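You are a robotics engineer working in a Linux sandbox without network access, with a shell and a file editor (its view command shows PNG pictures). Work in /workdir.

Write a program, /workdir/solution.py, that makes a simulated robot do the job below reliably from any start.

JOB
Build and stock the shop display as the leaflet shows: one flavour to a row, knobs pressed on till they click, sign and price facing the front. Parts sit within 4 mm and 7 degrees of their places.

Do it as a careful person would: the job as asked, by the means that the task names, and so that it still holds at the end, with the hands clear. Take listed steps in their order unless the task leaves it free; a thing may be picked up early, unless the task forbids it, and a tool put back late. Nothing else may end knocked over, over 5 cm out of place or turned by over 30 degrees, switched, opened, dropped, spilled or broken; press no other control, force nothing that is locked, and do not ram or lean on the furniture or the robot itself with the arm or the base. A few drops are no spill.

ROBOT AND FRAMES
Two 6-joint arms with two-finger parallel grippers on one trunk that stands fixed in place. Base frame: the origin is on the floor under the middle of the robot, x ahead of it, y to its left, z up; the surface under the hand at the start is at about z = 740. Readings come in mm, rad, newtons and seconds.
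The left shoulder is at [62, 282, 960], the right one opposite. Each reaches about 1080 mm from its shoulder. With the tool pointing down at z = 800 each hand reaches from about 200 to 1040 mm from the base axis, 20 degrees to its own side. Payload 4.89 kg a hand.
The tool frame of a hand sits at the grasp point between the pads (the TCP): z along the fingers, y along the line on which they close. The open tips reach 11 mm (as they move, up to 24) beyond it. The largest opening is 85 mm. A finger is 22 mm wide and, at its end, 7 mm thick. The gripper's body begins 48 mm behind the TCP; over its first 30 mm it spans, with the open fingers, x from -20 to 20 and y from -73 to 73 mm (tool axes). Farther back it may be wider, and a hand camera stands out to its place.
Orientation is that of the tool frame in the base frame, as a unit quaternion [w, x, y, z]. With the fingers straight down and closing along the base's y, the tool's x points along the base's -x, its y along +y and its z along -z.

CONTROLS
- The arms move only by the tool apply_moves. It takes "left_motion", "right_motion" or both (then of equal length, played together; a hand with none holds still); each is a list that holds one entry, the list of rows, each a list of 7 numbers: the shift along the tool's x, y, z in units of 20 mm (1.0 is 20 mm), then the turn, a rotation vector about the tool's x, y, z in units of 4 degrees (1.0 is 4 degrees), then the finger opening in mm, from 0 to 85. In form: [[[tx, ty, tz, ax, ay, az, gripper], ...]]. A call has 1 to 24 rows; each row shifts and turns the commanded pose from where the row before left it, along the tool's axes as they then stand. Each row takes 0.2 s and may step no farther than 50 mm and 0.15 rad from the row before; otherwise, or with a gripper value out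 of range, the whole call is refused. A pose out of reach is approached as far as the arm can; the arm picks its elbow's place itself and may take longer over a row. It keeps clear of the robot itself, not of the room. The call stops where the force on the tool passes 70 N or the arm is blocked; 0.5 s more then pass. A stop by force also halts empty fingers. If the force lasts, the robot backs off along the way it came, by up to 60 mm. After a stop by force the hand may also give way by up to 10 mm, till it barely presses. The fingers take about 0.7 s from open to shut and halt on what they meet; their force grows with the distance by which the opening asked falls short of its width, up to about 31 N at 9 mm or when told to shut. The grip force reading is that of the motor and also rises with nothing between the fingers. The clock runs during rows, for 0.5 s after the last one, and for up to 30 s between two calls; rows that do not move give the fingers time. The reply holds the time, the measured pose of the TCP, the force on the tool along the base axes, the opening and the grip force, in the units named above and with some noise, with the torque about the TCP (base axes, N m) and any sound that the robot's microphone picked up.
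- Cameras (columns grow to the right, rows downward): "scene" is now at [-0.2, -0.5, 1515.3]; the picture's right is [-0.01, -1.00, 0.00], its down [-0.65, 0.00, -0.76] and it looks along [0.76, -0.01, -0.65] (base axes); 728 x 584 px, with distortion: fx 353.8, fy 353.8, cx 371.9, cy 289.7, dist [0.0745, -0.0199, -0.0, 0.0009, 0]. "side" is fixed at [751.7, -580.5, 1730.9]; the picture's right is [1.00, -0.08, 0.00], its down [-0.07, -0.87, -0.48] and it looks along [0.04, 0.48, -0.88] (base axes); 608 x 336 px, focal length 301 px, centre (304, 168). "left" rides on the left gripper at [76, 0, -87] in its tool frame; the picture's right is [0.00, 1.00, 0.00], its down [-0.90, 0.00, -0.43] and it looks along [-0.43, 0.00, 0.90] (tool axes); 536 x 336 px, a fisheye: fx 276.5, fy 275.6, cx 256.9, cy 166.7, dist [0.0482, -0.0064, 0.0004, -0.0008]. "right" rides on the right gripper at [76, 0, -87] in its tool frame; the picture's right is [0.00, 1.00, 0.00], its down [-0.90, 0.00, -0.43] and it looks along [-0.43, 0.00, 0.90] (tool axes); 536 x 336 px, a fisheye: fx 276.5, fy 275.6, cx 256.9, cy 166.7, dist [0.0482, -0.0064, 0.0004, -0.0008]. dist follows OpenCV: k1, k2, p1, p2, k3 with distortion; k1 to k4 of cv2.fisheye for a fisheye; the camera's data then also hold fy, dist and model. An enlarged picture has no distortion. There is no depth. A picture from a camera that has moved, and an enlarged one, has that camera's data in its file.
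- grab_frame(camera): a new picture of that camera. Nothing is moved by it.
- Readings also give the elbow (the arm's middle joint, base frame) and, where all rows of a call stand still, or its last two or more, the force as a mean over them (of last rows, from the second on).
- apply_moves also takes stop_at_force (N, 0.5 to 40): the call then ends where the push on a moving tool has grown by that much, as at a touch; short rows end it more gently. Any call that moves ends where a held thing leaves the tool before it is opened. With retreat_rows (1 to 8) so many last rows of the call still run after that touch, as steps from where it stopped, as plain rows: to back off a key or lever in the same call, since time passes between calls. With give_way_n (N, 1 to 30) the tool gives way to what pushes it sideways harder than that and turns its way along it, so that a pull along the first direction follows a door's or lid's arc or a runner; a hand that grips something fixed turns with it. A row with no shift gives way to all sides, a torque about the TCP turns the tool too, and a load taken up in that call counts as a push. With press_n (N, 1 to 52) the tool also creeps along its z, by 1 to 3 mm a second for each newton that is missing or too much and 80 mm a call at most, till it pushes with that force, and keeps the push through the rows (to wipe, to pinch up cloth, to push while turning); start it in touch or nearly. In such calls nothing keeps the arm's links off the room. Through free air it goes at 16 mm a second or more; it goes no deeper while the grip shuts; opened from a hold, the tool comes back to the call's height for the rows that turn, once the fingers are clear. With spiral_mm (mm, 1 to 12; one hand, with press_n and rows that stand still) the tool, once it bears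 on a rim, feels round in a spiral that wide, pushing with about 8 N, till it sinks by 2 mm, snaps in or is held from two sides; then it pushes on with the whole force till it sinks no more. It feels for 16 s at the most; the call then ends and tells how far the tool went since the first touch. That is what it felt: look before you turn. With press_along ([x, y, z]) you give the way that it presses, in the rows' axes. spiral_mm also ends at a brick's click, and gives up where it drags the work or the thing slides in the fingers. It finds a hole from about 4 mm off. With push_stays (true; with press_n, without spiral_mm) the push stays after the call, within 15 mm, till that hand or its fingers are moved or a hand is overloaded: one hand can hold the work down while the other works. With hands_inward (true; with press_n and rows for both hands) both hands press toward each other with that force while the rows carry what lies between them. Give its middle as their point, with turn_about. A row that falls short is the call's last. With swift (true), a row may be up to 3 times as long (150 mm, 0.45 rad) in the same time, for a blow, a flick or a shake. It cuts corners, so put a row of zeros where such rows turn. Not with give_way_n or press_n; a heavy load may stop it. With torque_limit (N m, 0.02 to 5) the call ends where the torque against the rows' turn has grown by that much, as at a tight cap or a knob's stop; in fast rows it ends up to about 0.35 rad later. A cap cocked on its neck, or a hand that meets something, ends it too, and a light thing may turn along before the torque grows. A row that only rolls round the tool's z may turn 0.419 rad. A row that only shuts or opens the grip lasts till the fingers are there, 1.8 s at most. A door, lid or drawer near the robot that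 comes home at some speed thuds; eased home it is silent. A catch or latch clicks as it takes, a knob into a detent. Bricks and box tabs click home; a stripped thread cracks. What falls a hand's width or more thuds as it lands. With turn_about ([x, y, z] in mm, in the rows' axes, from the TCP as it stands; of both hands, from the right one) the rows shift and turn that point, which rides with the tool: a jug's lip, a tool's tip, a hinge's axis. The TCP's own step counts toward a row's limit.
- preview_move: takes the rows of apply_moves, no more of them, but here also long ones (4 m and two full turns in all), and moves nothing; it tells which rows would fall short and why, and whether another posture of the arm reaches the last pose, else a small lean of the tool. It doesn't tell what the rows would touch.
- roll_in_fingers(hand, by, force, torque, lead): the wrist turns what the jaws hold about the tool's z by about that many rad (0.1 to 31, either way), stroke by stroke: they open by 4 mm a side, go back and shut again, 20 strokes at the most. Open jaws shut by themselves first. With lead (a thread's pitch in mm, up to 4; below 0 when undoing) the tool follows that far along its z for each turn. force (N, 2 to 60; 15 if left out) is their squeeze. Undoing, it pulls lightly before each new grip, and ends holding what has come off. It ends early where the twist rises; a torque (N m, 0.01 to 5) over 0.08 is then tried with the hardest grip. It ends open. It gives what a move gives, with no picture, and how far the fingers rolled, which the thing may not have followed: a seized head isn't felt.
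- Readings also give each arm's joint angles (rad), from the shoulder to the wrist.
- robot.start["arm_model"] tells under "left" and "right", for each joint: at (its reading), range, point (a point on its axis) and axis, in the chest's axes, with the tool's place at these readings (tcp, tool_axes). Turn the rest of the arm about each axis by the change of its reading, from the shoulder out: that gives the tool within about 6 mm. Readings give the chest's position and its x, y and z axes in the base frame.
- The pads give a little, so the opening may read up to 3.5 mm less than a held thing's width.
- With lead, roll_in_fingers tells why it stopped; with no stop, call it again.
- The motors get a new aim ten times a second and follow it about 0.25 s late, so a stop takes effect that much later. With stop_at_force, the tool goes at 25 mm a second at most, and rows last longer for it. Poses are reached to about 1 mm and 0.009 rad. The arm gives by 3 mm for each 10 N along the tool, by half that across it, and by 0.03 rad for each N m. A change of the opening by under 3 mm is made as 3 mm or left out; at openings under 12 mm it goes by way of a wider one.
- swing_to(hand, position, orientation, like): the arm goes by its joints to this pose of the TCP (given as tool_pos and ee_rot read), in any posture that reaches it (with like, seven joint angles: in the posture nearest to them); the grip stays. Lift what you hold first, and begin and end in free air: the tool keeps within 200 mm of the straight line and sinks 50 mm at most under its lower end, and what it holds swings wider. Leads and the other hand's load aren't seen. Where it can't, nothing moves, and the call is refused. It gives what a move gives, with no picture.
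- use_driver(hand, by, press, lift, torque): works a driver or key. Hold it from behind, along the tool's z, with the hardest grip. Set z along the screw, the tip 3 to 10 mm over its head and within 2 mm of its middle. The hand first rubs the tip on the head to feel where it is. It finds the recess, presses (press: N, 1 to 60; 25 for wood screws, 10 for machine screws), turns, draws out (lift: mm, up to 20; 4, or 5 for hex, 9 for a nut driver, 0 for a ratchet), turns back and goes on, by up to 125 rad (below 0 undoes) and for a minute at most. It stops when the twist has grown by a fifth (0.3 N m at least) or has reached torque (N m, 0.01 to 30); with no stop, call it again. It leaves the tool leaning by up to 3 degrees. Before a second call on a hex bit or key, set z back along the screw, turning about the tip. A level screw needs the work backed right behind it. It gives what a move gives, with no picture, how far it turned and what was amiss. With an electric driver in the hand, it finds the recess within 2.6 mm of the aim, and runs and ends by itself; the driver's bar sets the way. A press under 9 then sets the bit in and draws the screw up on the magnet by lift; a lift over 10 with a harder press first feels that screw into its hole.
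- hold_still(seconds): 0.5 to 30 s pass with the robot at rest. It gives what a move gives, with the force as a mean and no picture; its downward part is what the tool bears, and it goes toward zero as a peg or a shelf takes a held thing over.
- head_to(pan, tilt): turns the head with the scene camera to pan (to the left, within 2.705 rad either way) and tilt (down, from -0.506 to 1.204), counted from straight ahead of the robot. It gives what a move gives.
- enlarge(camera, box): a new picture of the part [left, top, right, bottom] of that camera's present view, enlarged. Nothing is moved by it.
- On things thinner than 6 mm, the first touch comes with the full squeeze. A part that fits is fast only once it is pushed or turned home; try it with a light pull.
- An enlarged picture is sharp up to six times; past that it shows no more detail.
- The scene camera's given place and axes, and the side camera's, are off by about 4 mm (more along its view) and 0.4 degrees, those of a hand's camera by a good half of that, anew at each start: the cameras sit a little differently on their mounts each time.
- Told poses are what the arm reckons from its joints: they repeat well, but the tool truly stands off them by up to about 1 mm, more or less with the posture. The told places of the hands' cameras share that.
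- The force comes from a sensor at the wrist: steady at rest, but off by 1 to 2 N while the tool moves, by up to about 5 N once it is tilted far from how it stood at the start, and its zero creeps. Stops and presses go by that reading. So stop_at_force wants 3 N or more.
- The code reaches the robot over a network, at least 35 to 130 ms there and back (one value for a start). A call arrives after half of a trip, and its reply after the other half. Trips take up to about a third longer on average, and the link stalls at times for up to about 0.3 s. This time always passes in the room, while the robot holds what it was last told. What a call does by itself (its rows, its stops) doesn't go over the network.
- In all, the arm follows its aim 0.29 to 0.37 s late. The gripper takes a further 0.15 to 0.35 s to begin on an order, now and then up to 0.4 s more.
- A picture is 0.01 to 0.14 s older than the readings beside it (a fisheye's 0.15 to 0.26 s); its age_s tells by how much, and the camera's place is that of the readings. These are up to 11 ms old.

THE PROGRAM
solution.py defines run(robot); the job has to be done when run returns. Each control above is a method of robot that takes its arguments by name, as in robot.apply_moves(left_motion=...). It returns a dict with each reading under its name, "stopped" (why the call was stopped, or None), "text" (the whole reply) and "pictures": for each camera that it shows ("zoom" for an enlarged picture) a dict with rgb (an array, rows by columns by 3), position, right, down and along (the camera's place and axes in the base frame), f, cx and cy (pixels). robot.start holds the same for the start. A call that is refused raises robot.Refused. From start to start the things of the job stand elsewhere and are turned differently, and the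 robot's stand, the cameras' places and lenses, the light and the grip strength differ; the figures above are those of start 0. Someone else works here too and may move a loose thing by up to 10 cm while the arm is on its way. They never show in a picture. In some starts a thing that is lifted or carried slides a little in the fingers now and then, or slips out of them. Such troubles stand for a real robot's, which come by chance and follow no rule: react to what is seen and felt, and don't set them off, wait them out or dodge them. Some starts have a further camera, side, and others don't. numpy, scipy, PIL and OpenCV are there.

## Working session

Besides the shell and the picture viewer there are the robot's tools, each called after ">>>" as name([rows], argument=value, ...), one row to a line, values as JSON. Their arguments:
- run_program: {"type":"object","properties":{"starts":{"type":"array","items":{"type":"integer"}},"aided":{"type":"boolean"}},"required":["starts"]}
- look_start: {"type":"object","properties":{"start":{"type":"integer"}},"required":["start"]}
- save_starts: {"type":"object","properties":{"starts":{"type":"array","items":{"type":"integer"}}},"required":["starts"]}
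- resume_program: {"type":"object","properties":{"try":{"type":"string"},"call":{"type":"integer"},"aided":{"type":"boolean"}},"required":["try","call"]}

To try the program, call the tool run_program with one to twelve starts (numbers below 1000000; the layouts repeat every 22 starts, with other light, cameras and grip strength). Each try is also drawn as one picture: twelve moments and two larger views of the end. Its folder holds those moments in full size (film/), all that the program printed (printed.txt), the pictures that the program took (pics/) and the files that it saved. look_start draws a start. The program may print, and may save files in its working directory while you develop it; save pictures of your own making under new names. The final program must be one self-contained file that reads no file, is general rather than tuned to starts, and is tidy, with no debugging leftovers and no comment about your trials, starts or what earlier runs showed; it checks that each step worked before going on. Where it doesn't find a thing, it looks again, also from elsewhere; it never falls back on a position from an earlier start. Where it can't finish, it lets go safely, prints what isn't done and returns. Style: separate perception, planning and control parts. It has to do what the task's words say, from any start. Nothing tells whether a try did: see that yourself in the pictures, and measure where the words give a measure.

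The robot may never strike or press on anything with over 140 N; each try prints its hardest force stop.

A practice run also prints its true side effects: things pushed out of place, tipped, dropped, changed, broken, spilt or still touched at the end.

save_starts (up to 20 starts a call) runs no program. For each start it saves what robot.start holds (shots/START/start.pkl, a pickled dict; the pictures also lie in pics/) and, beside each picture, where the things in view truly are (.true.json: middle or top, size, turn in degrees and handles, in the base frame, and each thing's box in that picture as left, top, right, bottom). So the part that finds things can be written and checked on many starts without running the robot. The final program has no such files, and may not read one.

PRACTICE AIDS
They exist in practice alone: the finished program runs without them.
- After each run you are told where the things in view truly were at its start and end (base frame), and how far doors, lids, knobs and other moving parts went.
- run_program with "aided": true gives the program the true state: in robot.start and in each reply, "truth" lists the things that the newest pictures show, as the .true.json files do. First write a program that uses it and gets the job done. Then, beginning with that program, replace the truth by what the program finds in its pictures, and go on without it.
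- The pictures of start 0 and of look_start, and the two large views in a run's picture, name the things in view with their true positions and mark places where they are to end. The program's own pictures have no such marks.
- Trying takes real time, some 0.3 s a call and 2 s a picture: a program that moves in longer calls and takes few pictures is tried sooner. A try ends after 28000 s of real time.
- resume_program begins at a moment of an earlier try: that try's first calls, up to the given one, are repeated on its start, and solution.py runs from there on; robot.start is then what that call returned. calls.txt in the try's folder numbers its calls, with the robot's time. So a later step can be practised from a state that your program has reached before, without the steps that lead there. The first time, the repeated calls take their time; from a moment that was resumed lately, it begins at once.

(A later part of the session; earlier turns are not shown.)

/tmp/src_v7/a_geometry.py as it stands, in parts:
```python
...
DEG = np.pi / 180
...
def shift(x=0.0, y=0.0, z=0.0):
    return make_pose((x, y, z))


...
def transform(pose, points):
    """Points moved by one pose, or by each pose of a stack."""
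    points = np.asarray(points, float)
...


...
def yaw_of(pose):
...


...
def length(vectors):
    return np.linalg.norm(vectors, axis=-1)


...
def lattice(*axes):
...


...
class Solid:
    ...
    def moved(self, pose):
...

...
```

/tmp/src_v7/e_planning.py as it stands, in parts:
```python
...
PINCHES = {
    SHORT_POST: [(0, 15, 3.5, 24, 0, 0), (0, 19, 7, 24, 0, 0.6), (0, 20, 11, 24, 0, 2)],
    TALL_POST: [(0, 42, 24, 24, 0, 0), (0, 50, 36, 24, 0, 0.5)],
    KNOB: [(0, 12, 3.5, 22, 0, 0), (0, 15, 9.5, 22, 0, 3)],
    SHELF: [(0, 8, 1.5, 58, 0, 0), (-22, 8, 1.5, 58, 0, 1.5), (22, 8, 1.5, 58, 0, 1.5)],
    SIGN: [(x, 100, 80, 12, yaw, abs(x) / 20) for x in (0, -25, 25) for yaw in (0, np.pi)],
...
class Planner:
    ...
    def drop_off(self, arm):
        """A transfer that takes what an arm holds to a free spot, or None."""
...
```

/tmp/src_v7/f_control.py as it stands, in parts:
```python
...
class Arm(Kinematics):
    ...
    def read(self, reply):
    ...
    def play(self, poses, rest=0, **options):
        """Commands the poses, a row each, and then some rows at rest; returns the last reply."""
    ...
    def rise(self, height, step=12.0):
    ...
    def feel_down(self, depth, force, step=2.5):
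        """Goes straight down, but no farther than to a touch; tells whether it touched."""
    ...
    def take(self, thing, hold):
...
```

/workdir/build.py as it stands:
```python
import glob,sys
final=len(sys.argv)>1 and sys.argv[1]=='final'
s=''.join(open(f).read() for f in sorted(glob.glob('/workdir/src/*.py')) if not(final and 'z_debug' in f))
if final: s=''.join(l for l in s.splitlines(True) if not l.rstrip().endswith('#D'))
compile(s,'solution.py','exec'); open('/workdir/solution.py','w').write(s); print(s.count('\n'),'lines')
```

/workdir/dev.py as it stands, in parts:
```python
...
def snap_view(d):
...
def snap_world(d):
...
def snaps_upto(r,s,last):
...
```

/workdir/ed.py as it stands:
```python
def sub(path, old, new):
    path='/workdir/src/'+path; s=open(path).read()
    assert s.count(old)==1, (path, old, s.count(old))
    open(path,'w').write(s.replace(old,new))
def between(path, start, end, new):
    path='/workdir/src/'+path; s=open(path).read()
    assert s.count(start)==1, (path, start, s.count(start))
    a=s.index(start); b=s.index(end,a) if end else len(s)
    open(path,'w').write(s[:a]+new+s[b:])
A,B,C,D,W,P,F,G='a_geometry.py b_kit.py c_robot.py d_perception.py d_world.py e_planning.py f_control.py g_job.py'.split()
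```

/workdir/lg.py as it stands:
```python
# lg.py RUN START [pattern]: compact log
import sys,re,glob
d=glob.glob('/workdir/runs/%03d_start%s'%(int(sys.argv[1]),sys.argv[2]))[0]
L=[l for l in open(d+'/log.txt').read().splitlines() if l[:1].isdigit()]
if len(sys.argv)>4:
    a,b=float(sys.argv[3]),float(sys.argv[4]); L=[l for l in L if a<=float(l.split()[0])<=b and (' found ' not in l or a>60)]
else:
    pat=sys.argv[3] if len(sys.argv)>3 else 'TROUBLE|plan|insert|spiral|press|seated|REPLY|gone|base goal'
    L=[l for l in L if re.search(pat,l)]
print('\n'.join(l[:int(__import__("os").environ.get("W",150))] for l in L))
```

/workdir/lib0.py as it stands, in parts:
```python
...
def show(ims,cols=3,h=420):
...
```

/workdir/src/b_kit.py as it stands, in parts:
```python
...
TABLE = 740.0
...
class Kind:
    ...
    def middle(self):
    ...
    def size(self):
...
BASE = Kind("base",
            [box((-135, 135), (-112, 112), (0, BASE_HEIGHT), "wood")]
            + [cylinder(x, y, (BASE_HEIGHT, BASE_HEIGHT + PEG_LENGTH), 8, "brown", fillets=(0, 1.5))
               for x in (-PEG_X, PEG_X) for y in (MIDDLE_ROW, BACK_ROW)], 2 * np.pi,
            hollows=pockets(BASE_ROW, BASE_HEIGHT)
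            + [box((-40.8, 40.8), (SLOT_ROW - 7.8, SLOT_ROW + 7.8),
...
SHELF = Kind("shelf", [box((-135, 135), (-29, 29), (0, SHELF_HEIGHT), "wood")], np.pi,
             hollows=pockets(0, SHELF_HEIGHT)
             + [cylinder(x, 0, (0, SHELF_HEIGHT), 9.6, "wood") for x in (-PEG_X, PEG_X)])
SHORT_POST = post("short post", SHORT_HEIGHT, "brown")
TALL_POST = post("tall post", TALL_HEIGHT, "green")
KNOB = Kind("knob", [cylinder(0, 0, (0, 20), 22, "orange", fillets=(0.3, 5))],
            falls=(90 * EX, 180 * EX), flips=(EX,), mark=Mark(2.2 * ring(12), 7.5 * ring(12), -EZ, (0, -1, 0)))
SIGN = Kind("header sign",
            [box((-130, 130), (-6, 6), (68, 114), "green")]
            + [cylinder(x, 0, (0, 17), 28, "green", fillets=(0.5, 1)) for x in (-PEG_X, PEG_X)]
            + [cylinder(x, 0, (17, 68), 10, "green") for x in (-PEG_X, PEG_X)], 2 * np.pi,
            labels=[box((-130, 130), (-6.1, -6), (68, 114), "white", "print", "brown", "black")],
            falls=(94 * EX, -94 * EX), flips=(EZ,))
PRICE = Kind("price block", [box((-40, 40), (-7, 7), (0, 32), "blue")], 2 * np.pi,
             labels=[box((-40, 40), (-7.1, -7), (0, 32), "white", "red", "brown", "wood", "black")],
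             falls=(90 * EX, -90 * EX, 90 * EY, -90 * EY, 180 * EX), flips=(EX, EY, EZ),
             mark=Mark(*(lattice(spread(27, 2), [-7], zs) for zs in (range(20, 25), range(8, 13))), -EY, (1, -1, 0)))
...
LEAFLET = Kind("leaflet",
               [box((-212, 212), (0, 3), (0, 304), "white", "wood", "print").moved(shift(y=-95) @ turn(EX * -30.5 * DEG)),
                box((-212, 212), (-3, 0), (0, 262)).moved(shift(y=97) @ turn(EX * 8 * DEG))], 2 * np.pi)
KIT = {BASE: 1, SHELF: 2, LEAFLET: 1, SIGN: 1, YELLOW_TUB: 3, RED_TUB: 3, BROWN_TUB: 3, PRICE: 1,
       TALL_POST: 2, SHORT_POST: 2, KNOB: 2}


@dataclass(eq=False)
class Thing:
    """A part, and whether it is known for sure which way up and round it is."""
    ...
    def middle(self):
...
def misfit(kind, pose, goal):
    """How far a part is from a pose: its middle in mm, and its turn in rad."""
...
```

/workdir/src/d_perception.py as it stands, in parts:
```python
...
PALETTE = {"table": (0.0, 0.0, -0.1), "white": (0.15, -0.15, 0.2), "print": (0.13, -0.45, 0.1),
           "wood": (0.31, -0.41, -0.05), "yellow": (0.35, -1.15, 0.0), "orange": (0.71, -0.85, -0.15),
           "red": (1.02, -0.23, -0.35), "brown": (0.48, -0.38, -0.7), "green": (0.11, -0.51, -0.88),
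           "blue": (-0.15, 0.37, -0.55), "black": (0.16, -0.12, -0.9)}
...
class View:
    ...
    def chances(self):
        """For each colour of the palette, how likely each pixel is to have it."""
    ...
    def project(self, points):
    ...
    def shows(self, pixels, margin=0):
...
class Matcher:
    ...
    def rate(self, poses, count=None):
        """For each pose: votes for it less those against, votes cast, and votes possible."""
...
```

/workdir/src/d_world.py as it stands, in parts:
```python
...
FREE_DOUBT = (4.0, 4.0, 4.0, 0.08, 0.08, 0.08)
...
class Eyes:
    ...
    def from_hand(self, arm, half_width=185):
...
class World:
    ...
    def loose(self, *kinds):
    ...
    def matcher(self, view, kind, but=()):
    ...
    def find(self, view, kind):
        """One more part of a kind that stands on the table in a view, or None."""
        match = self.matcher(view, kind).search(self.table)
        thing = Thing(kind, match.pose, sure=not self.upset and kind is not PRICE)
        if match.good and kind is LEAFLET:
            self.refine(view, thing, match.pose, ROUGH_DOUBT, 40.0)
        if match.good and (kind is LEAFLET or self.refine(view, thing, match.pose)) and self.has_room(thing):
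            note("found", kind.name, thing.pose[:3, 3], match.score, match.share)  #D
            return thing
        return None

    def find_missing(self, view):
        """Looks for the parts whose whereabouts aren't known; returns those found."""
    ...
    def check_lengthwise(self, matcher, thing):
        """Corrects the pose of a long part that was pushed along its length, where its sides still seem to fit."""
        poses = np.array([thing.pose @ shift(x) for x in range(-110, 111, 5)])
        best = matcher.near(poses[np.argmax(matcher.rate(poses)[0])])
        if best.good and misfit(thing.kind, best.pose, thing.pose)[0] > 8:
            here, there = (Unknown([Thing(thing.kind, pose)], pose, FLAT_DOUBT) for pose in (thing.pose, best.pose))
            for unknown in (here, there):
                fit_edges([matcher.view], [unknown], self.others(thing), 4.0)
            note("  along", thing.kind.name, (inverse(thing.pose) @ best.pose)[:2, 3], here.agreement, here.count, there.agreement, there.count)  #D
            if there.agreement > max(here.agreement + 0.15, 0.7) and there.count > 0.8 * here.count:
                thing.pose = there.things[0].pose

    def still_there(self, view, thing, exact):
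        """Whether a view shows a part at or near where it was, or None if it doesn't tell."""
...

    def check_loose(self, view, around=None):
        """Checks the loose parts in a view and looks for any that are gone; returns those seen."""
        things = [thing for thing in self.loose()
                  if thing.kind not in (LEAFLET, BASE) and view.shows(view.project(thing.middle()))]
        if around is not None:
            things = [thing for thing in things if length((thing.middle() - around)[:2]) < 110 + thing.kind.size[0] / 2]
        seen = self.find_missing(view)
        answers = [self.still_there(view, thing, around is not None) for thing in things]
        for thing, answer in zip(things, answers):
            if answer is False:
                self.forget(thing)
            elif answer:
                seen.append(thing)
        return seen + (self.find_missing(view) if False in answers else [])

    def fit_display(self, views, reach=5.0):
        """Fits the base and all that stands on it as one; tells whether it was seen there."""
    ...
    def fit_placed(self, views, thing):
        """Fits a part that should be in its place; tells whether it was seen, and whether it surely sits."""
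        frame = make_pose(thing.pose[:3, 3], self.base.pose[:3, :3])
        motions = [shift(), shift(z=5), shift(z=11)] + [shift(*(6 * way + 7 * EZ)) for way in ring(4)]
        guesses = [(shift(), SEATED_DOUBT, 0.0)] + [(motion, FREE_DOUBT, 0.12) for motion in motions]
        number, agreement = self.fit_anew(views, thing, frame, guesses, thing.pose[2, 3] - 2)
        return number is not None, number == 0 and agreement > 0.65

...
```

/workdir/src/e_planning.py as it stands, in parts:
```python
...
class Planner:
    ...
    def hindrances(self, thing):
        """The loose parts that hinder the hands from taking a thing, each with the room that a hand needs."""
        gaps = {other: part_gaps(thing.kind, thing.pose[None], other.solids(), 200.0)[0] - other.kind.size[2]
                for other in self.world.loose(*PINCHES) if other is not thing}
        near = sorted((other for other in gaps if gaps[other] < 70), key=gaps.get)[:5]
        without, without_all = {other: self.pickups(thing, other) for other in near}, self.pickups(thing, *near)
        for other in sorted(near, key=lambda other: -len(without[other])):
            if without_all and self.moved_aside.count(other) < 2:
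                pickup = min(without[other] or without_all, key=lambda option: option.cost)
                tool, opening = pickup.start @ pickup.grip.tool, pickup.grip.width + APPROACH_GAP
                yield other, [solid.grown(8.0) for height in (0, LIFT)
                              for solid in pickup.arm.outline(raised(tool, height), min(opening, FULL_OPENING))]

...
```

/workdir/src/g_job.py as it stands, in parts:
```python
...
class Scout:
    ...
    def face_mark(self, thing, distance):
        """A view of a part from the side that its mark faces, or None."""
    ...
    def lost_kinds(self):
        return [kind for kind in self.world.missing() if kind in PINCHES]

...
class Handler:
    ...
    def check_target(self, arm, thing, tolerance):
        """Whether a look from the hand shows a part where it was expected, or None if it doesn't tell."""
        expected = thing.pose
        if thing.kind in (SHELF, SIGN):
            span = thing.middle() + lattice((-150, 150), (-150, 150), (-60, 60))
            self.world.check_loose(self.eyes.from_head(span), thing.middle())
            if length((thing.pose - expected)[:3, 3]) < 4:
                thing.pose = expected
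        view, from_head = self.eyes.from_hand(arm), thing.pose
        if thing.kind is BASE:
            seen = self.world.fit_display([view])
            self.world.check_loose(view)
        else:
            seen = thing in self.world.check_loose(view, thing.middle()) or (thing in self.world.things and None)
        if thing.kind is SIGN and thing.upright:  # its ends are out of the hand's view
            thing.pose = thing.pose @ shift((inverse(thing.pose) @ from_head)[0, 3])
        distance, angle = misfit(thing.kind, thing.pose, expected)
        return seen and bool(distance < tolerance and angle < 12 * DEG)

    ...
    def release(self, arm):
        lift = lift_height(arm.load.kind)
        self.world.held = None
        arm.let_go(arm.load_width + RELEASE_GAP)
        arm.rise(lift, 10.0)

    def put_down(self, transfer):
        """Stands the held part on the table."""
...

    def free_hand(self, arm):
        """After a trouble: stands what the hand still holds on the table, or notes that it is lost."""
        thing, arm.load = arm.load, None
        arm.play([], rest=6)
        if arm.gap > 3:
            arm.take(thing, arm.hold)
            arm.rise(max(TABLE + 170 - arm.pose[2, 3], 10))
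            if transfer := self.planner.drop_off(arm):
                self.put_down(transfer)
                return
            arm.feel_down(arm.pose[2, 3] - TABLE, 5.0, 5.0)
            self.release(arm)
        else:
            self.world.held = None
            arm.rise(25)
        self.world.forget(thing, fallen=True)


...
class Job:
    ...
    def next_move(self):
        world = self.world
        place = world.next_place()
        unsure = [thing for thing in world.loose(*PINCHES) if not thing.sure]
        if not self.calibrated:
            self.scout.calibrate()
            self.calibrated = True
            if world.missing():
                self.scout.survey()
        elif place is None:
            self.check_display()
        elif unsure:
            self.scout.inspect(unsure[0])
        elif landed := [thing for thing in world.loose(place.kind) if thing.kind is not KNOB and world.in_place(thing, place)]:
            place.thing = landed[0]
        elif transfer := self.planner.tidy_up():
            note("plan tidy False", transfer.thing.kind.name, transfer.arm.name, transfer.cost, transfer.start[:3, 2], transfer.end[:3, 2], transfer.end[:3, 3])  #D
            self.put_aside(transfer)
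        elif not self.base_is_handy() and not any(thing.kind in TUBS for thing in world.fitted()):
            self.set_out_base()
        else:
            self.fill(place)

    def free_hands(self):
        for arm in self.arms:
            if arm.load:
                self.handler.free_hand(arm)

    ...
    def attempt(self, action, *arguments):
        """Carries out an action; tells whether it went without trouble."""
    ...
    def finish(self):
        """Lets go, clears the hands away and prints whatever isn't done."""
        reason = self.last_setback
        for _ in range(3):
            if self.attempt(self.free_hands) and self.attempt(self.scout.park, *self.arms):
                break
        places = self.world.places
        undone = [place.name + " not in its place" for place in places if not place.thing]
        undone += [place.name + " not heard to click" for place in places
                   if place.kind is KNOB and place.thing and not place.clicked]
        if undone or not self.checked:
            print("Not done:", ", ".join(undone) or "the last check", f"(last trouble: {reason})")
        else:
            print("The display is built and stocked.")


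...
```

```bash
cd /workdir && python3 ev.py 25 240 850 20; python3 lg.py 25 240 'pic 47[0-9]|sign' | cut -c1-110 | tail -32 | head -24; H=420 C=3 python3 sv.py 25 240 472 473 477
```

```text
858 >price block; 898 >header sign; 927 !header sign is not seen in fingers; 950 >header sign
908 pic 470 right
911 pic 472 scene
911 pic 473 right
914 gripped header sign 12.10 [-0.7 0.1 0.2]
927 pic 479 right
927   fit header sign 0.27 420 [0.4 0.2 0.5 -0.5 0.2 0.1]
927   fit header sign 0.34 429 [-0.8 0.3 -4.5 -0.3 -2.4 -0.3]
927   fit header sign 0.26 434 [-0.5 0.5 -9.3 -0.3 -0.2 -0.2]
927   fit header sign 0.29 428 [-0.4 0.5 -1.7 -0.2 -2.6 -0.2]
927   fit header sign 0.38 430 [-0.9 0.3 -1.2 -0.5 -5.1 -0.3]
927   fit header sign 0.27 421 [0.6 0.4 0.6 -0.6 0.8 -0.8]
927   fit header sign 0.23 418 [0.5 0.4 2.1 -0.3 -1.0 0.1]
927 TROUBLE the header sign is not seen in the fingers 
940   fit header sign 0.68 63 [-0.3 0.5 -0.3 -0.1 -0.2 0.0]
940   fit header sign 0.77 71 [-1.2 0.3 2.0 -0.3 -5.8 -0.4]
940   fit header sign 0.90 71 [-1.3 0.3 -6.4 -0.3 -1.7 -0.3]
940   fit header sign 0.87 70 [-11.3 0.2 0.5 -0.4 -7.6 -0.4]
940   fit header sign 0.81 77 [-7.0 0.3 2.6 -0.3 -7.3 -0.4]
940   fit header sign 0.88 72 [-12.0 0.2 0.8 -0.4 -7.6 -0.4]
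940   fit header sign 0.77 74 [-0.9 0.3 2.5 -0.3 -6.1 -0.4]
950 not seen header sign [755.5 -448.3] -0.68 0.96
950 found header sign [745.4 -526.5 740.0] 0.87 0.92
950 plan header sign True header sign right 1.62 [84.1 -0.0 0.0]
966 gripped header sign 12.10 [0.2 -0.2 0.3]Traceback (most recent call last):
  File "/workdir/sv.py", line 6, in <module>
    mode=a[-1] if a[-1] in 'er' else ''; a=a.rstrip('er').split(':'); v=snap_view(S[int(a[0])]); W=snap_world(S[int(a[-1])])
                                                                                  ~^^^^^^^^^^^
KeyError: 477
```

View /workdir/pics/m.png

```text
The path /workdir/pics/m.png does not exist. Please provide a valid path.
```

```bash
cd /workdir && python3 lg.py 25 240 898 914 | cut -c1-110 | head -24; H=420 C=4 python3 sv.py 25 240 469 470 472 473
```

```text
898 pic 466 right
898 display [0.2 -0.1 0.0] 0.86 811
898   fit price block 1.00 94 [-0.2 -0.1 0.0 0.0 -0.0 -0.2]
898 seated price block 0.35 0.13 [-0.2 -0.3 0.0]
898 plan header sign True header sign right 1.63 [84.1 -0.0 0.0]
908 pic 469 scene
908 pic 470 right
908 settle 0 [0.4 0.5 -0.7]
911 pic 472 scene
911 pic 473 right
912 settle 1 [-0.2 0.6 0.2]
914 gripped header sign 12.10 [-0.7 0.1 0.2]
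```

View /workdir/pics/m.png

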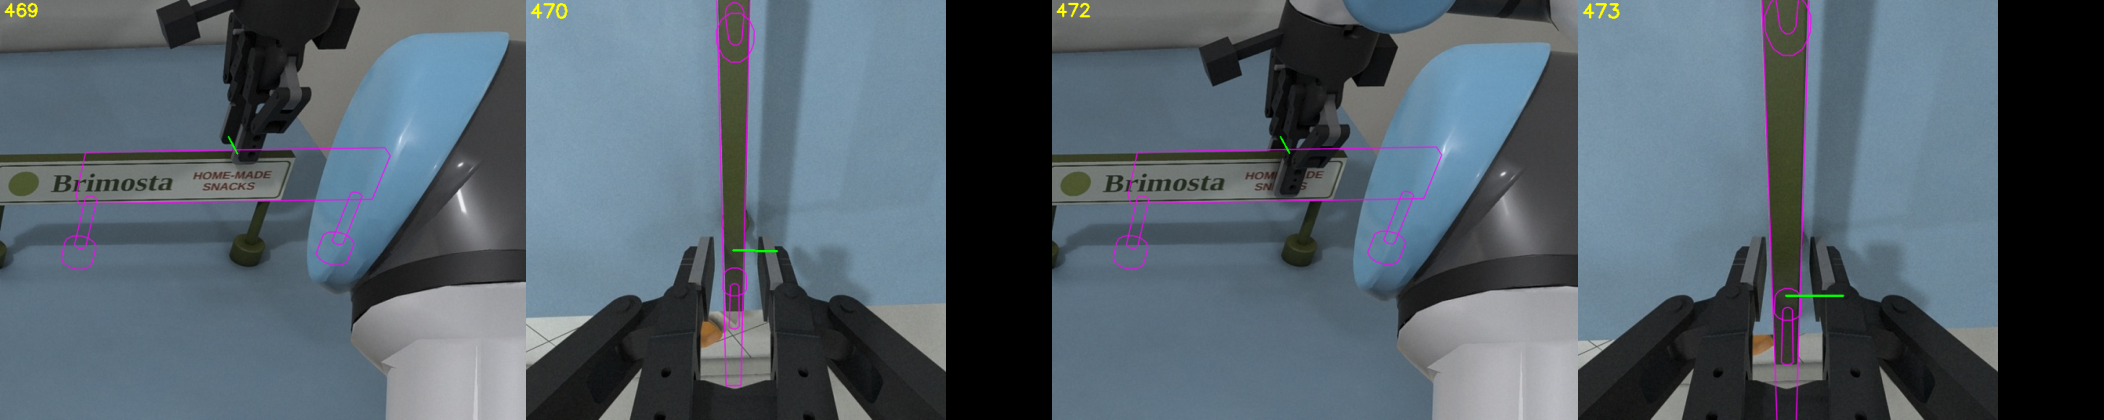

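```bash
cd /workdir && cat > /tmp/t.py <<'EOF'
from dev import *
import dev
dev.note=print
S=snaps_upto(25,240,480)
for n in (469,472):
    v=snap_view(S[n]); W=snap_world(S[n]); t=W.loose(SIGN)[0]; m=W.matcher(v,SIGN,[t])
    poses=np.array([t.pose@shift(x) for x in range(-110,111,10)]); r=m.rate(poses); print((r[0]/r[2]).round(2), (r[1]/r[2]).round(2))
    W.check_lengthwise(m,t)
EOF
python3 /tmp/t.py
```

```text
[-0.32 -0.35 -0.34 -0.36 -0.37 -0.39 -0.38 -0.39 -0.44 -0.43 -0.42 -0.45
 -0.43 -0.52 -0.58 -0.64 -0.73 -0.67 -0.48 -0.02 -0.28 -0.4  -0.48] [0.36 0.38 0.4  0.41 0.42 0.46 0.48 0.5  0.54 0.55 0.57 0.61 0.62 0.66
 0.77 0.86 0.96 0.95 0.91 0.77 0.74 0.75 0.75]
[-0.28 -0.31 -0.27 -0.27 -0.28 -0.3  -0.32 -0.33 -0.37 -0.38 -0.35 -0.39
 -0.37 -0.4  -0.43 -0.52 -0.63 -0.59 -0.42  0.02 -0.23 -0.35 -0.42] [0.28 0.32 0.28 0.28 0.3  0.32 0.37 0.39 0.43 0.47 0.48 0.51 0.5  0.51
 0.6  0.7  0.82 0.85 0.84 0.7  0.67 0.66 0.68]
```

```bash
cd /workdir && cat > /tmp/t.py <<'EOF'
from dev import *
S=snaps_upto(25,240,480)
v=snap_view(S[469]); print(v.tone, v.rgb.shape)
names=list(PALETTE); best=np.argmax([v.chances[n] for n in names],0)
col=np.array([(90,130,170),(255,255,255),(200,200,120),(210,170,110),(255,240,0),(255,140,0),(255,0,0),(110,60,20),(0,130,0),(0,0,255),(0,0,0)],np.uint8)
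W=snap_world(S[469]); t=W.loose(SIGN)[0]; p=t.pose@shift(80)
for q in ((0,-6,75),(-60,-6,75),(0,0,114),(118,0,10)):
    px=v.project(transform(p,q)).astype(int); print(q,px,v.rgb[px[1],px[0]],(v.features[px[1],px[0]]-v.tone).round(2))
show([v.rgb,col[best]],2,450)
EOF
python3 /tmp/t.py
```

```text
[-0.18017381  0.11898068  5.85939   ] (581, 728, 3)
(0, -6, 75) [184 260] [100 107  99] [ 0.11 -0.2  -0.12]
(-60, -6, 75) [278 258] [130 135 131] [ 0.15 -0.14  0.19]
(0, 0, 114) [200 214] [51 55 32] [ 0.12 -0.58 -0.76]
(118, 0, 10) [-12 348] [51 51 51] [ 0.18 -0.11 -0.69]
```

View /workdir/pics/m.png

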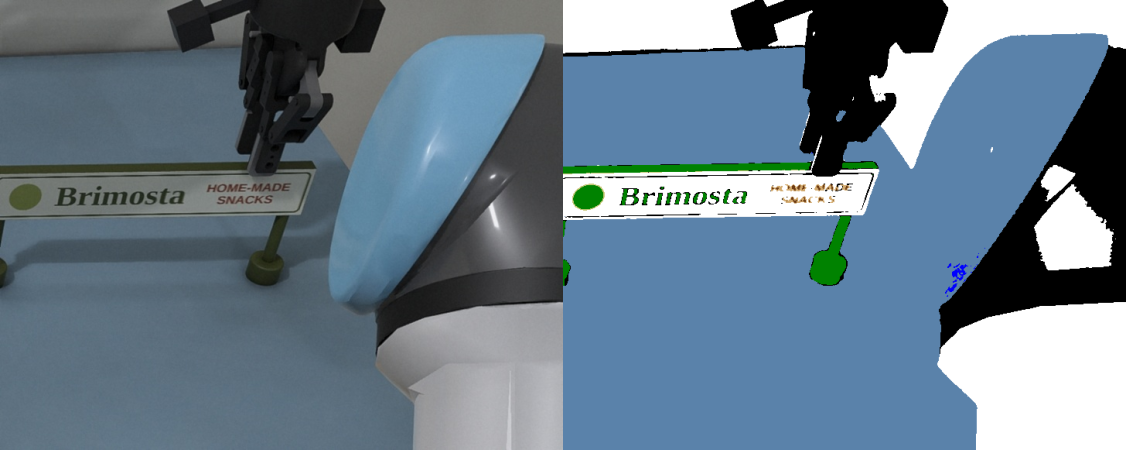

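```bash
cd /workdir && cat > /tmp/t.py <<'EOF'
from dev import *
S=snaps_upto(25,240,3000); last=None
for n,e in S.items():
    for k,(name,p) in enumerate(e['things']):
        if name=='header sign' and e['held']!=k and (last is None or misfit(SIGN,p,last)[0]>3 or misfit(SIGN,p,last)[1]>.05): print(n,p[:3,3].round(),round(yaw_of(p)/DEG)); last=p
EOF
python3 /tmp/t.py; python3 lg.py 25 240 'sign' | cut -c1-110 | head; grep -o "header sign middle[^;]*" runs/025_start240/*.txt | head
```

```text
8 [ 930. -431.  740.] -92
21 [ 925. -443.  740.] -93
116 [ 921. -443.  740.] -95
136 [ 922. -524.  740.] 87
490 [ 756. -448.  740.] -96
491 [ 745. -526.  740.] 84
521 [842. -83. 832.] -96
7 found header sign [929.9 -430.7 740.0] 0.84 1.00
49 found header sign [924.9 -443.2 740.0] 0.84 1.00
100 not seen header sign [924.9 -443.2] 0.00 0.00
182 not seen header sign [923.4 -443.1] 0.00 0.00
279 plan right short post False header sign right 2.28 [84.0 -0.0 16.0]
289 not seen header sign [920.8 -442.8] 0.20 0.75
289 found header sign [921.7 -524.5 740.0] 0.47 0.51
289 TROUBLE the header sign is not where it was 
385 not seen header sign [921.7 -524.5] -0.19 0.19
469 not seen header sign [921.7 -524.5] 0.00 0.00
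```

```bash
cd /workdir && python3 lg.py 25 240 279 290 | cut -c1-110; H=450 C=4 python3 sv.py 25 240 133 134 134e 134:136
```

```text
279 pic 130 right
279 display [0.3 -0.0 0.0] 0.99 195
279   fit short post 0.94 168 [-0.1 0.0 -0.1 -0.1 0.0 -0.0]
279 seated left short post 0.37 0.10 [-0.1 -0.4 -0.1]
279 plan right short post False header sign right 2.28 [84.0 -0.0 16.0]
289 pic 132 scene
289 pic 133 right
289 not seen header sign [920.8 -442.8] 0.20 0.75
289 found header sign [921.7 -524.5 740.0] 0.47 0.51
289 TROUBLE the header sign is not where it was 
289 plan right short post True short post right 4.13 [4.0 0.0 8.1]Traceback (most recent call last):
  File "/workdir/sv.py", line 6, in <module>
    mode=a[-1] if a[-1] in 'er' else ''; a=a.rstrip('er').split(':'); v=snap_view(S[int(a[0])]); W=snap_world(S[int(a[-1])])
                                                                                  ~^^^^^^^^^^^
KeyError: 134
```

```bash
cd /workdir && H=450 C=4 python3 sv.py 25 240 132 133 133r 133:136
```

```text
(no output)
```

View /workdir/pics/m.png

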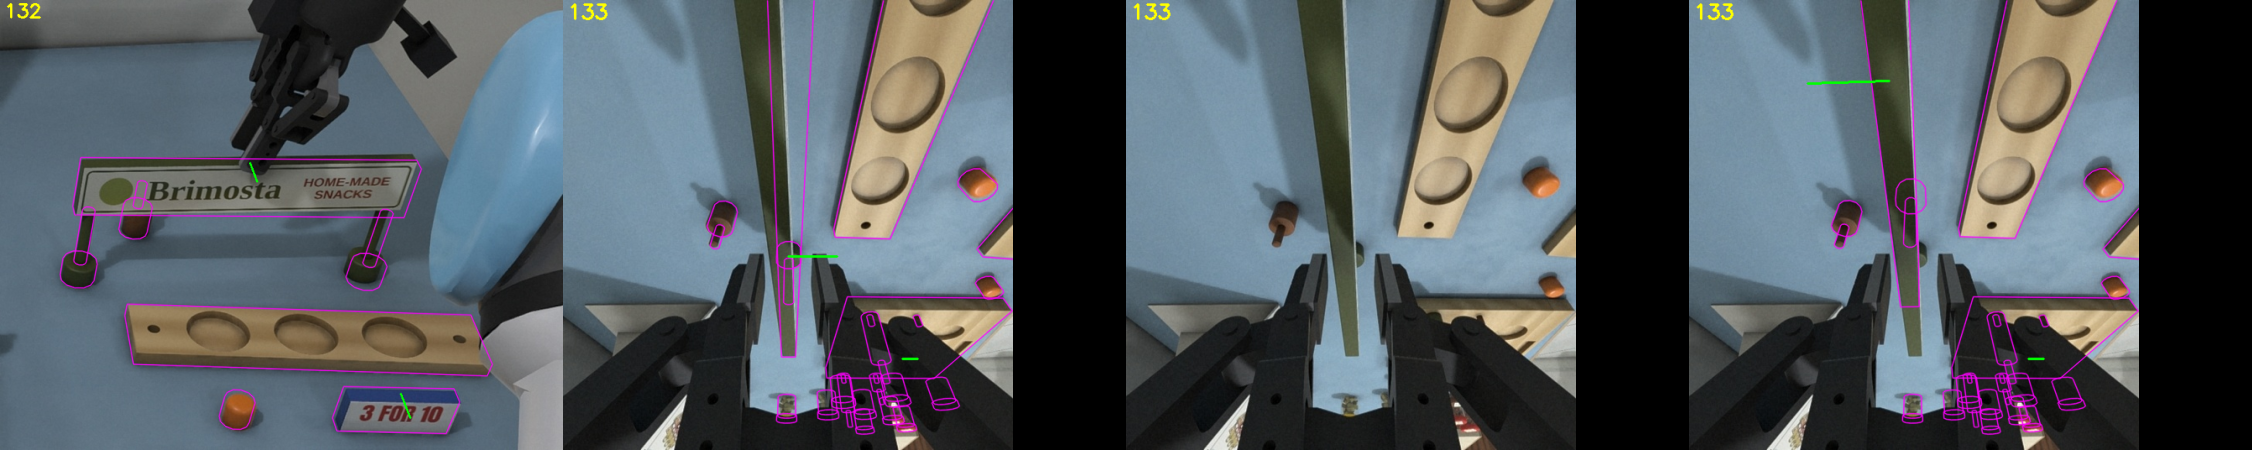

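```bash
cd /workdir && cat > exp/seatstats.py <<'EOF'
import glob,re,sys,collections,numpy as np
D=collections.defaultdict(list)
for f in sorted(glob.glob('runs/02[%s]_start*/log.txt'%sys.argv[1])):
    L=open(f).read().splitlines(); fits=[]; last_display=False
    for l in L:
        if m:=re.match(r'\d+   fit (.*?) (\d\.\d\d) (\d+) \[(.*)\]',l): fits.append((m[1],float(m[2]),int(m[3]),np.array(m[4].split(),float)))
        elif m:=re.match(r'(\d+) seated (.*?) (\d+\.\d\d) (\d+\.\d\d)',l):
            if fits:
                k=fits[0][0].split()[-1]; others=[x for x in fits[1:] if np.linalg.norm(x[3][:3])>2.5]
                D[k].append((fits[0][1],max([x[1] for x in others],default=0),f.split('/')[1],m[1],float(m[3])))
            fits=[]
        elif ' pic ' in l: fits=[]
for k,v in D.items():
    a=np.array([x[0] for x in v]); print(k,len(v),np.percentile(a,[1,5,10,25,50]).round(2),'rivals:',[(x[0],x[1],x[2][4:].replace('start',''),x[3],x[4]) for x in v if x[1]>x[0]+.03][:14])
EOF
python3 exp/seatstats.py 3457
```

```text
post 174 [0.79 0.81 0.85 0.89 0.92] rivals: [(0.81, 0.94, '212', '335', 0.21), (0.82, 0.93, '212', '405', 0.35), (0.79, 0.86, '222', '322', 0.38), (0.79, 1.0, '229', '250', 0.26), (0.79, 1.0, '251', '251', 0.38)]
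shelf 85 [0.94 0.95 0.96 0.97 0.98] rivals: []
tub 797 [0.74 0.85 0.9  0.94 0.97] rivals: [(0.79, 0.83, '217', '1049', 1.3), (0.76, 0.8, '218', '981', 1.26), (0.8, 0.84, '219', '1002', 0.8), (0.68, 0.72, '220', '1064', 1.21), (0.81, 0.86, '221', '752', 0.98), (0.76, 0.8, '224', '1092', 0.62), (0.83, 0.87, '227', '1005', 0.61), (0.79, 0.86, '232', '971', 1.24), (0.79, 0.85, '235', '1042', 0.55), (0.81, 0.85, '225', '1775', 0.9), (0.71, 0.75, '231', '995', 0.64), (0.66, 0.72, '238', '1096', 1.4), (0.78, 0.84, '238', '1096', 1.42), (0.73, 0.82, '240', '1019', 1.22)]
block 97 [0.78 0.87 0.89 0.95 0.98] rivals: [(0.78, 0.91, '239', '1194', 6.1), (0.82, 0.92, '241', '926', 0.56), (0.76, 0.8, '249', '1005', 0.9)]
sign 82 [0.81 0.85 0.86 0.88 0.9 ] rivals: []
```

```bash
cd /workdir && cat > /tmp/e6.py <<'EOF'
from ed import *
sub(W,"        if best.good and misfit(thing.kind, best.pose, thing.pose)[0] > 8:","        if misfit(thing.kind, best.pose, thing.pose)[0] > 8:")
sub(W,'''        thing = Thing(kind, match.pose, sure=not self.upset and kind is not PRICE)
''','''        misleading = kind is PRICE or (kind is SIGN and view.camera != "scene")
        thing = Thing(kind, match.pose, sure=not self.upset and not misleading)
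''')
between(W,"    def check_loose(","        for thing, answer in zip(",'''    def check_loose(self, view, target=None):
        """Checks the loose parts in a view, or those around a target, and looks for any that are gone.

        Returns the parts that were seen.
        """
        things = [thing for thing in self.loose(*PINCHES) if view.shows(view.project(thing.middle()))]
        exact = []
        if target:
            things = [thing for thing in things
                      if length((thing.middle() - target.middle())[:2]) < 110 + thing.kind.size[0] / 2]
            exact = [thing for thing in things if thing is target or thing.kind not in (SHELF, SIGN)]
        seen = self.find_missing(view)
        answers = [self.still_there(view, thing, thing in exact) for thing in things]
''')
sub(W,"self.loose(*PINCHES) if view.shows","self.loose(*PARTS) if view.shows")
sub(B,'''       TALL_POST: 2, SHORT_POST: 2, KNOB: 2}
''','''       TALL_POST: 2, SHORT_POST: 2, KNOB: 2}
PARTS = [kind for kind in KIT if kind not in (BASE, LEAFLET)]
''')
sub(P,"self.world.loose(*PINCHES)","self.world.loose(*PARTS)")
sub(G,"world.loose(*PINCHES)","world.loose(*PARTS)")
sub(G,"if kind in PINCHES]","if kind in PARTS]")
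between(G,'''        expected = thing.pose
        if thing.kind in (SHELF, SIGN):''',"        if thing.kind is SIGN and thing.upright:  #",'''        expected = thing.pose
        if thing.kind is SIGN:
            span = thing.middle() + lattice((-200, 200), (-200, 200), (-60, 60))
            self.world.check_loose(self.eyes.from_head(span), thing)
            if np.all(np.less(misfit(SIGN, thing.pose, expected), (4, DEG))):
                thing.pose = expected
        view, from_head = self.eyes.from_hand(arm), thing.pose
        if thing.kind is BASE:
            seen = self.world.fit_display([view])
            self.world.check_loose(view)
        else:
            seen = thing in self.world.check_loose(view, thing) or (thing in self.world.things and None)
''')
sub(W,'''[(motion, FREE_DOUBT, 0.12) for motion in motions]''','''[(motion, FREE_DOUBT, 0.11) for motion in motions]''')
sub(W,"number == 0 and agreement > 0.65","number == 0 and agreement > 0.84")
between(G,"    def free_hand(","        else:\n            self.world.held = None",'''    def free_hand(self, arm, right_here):
        """After a trouble: stands what the hand still holds on a free spot or right here, or notes that it is lost."""
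        thing, arm.load = arm.load, None
        arm.play([], rest=6)
        if arm.gap > 3:
            arm.take(thing, arm.hold)
            arm.rise(max(TABLE + 170 - arm.pose[2, 3], 10))
            if not right_here and (transfer := self.planner.drop_off(arm)):
                self.put_down(transfer)
                return
            arm.feel_down(arm.pose[2, 3] - TABLE, 5.0, 5.0)
            self.release(arm)
''')
between(G,"    def free_hands(","        for arm in self.arms:\n            if troubles > 1",'''    def free_hands(self, troubles):
        for arm in self.arms:
            if arm.load:
                self.handler.free_hand(arm, right_here=troubles > 3)

    def recover(self, troubles):
        self.free_hands(troubles)
''')
sub(G,'''        for _ in range(3):
            if self.attempt(self.free_hands) and''','''        for troubles in range(2, 6):
            if self.attempt(self.free_hands, troubles) and''')
EOF
python3 /tmp/e6.py; grep -n "check_loose" src/*.py exp/*.py | cut -c1-140; (timeout 560 python3 exp/moved.py 57 > /tmp/m1.txt 2>&1 &  timeout 560 python3 exp/moved.py 34 > /tmp/m2.txt 2>&1; wait); cat /tmp/m1.txt /tmp/m2.txt | sed 's/done [0-9]* [0-9]* [0-9]*; //g'
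```

```text
src/d_world.py:336:    def check_loose(self, view, target=None):
src/g_job.py:147:        world.check_loose(view)
src/g_job.py:153:            world.check_loose(view)
src/g_job.py:176:            self.world.check_loose(self.eyes.from_head(span), thing)
src/g_job.py:182:            self.world.check_loose(view)
src/g_job.py:184:            seen = thing in self.world.check_loose(view, thing) or (thing in self.world.things and None)
25 240 469 scene header sign [81.  1.] [  0.55 217.     0.88 271.  ]
25 240 472 scene header sign [81.  2.] [  0.51 197.     0.89 258.  ]
25 240 473 right header sign [80.  0.] [ 0.81 85.    0.97 77.  ]
25 240 490 scene header sign [79. -2.] [  0.36 351.     0.94 306.  ]
25 242 173 right shelf [-39. -17.] [2.00e-01 2.32e+02 1.00e+00 2.27e+02]
25 242 175 right shelf [-48.  -5.] [  0.25 237.     1.   221.  ]
25 242 259 right shelf [36. -1.] [  0.63 230.     1.   221.  ]
25 242 261 right shelf [35. -0.] [  0.62 232.     1.   232.  ]
25 242 264 right shelf [42.  0.] [  0.7 164.    1.  163. ]
27 244 400 right header sign [-110.   -1.] [0. 0. 1. 2.]
27 244 505 left header sign [-110.   -3.] [0. 0. 1. 1.]
23 218 311 right header sign [ -1. -12.] [  0.34 291.     0.94 294.  ]
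23 218 334 left header sign [ -1. -12.] [  0.56 299.     0.98 286.  ]
23 218 375 left header sign [ -1. -12.] [  0.52 243.     0.96 239.  ]
23 218 502 scene header sign [ -2. -12.] [  0.33 305.     0.94 277.  ]
23 220 553 scene header sign [-10.   1.] [  0.46 328.     0.81 335.  ]
23 220 568 scene header sign [-11.   1.] [  0.45 328.     0.81 339.  ]
23 220 582 scene header sign [-9.  1.] [  0.46 328.     0.8  335.  ]
24 222 164 right shelf [-114.   -4.] [0. 0. 1. 1.]
```

```bash
cd /workdir && python3 - <<'EOF'
from ed import *
sub(W,"and there.count > 0.8 * here.count:","and there.count > max(0.8 * here.count, 60):")
EOF
python3 build.py && python3 -c "import solution"
```

```text
2760 lines
```

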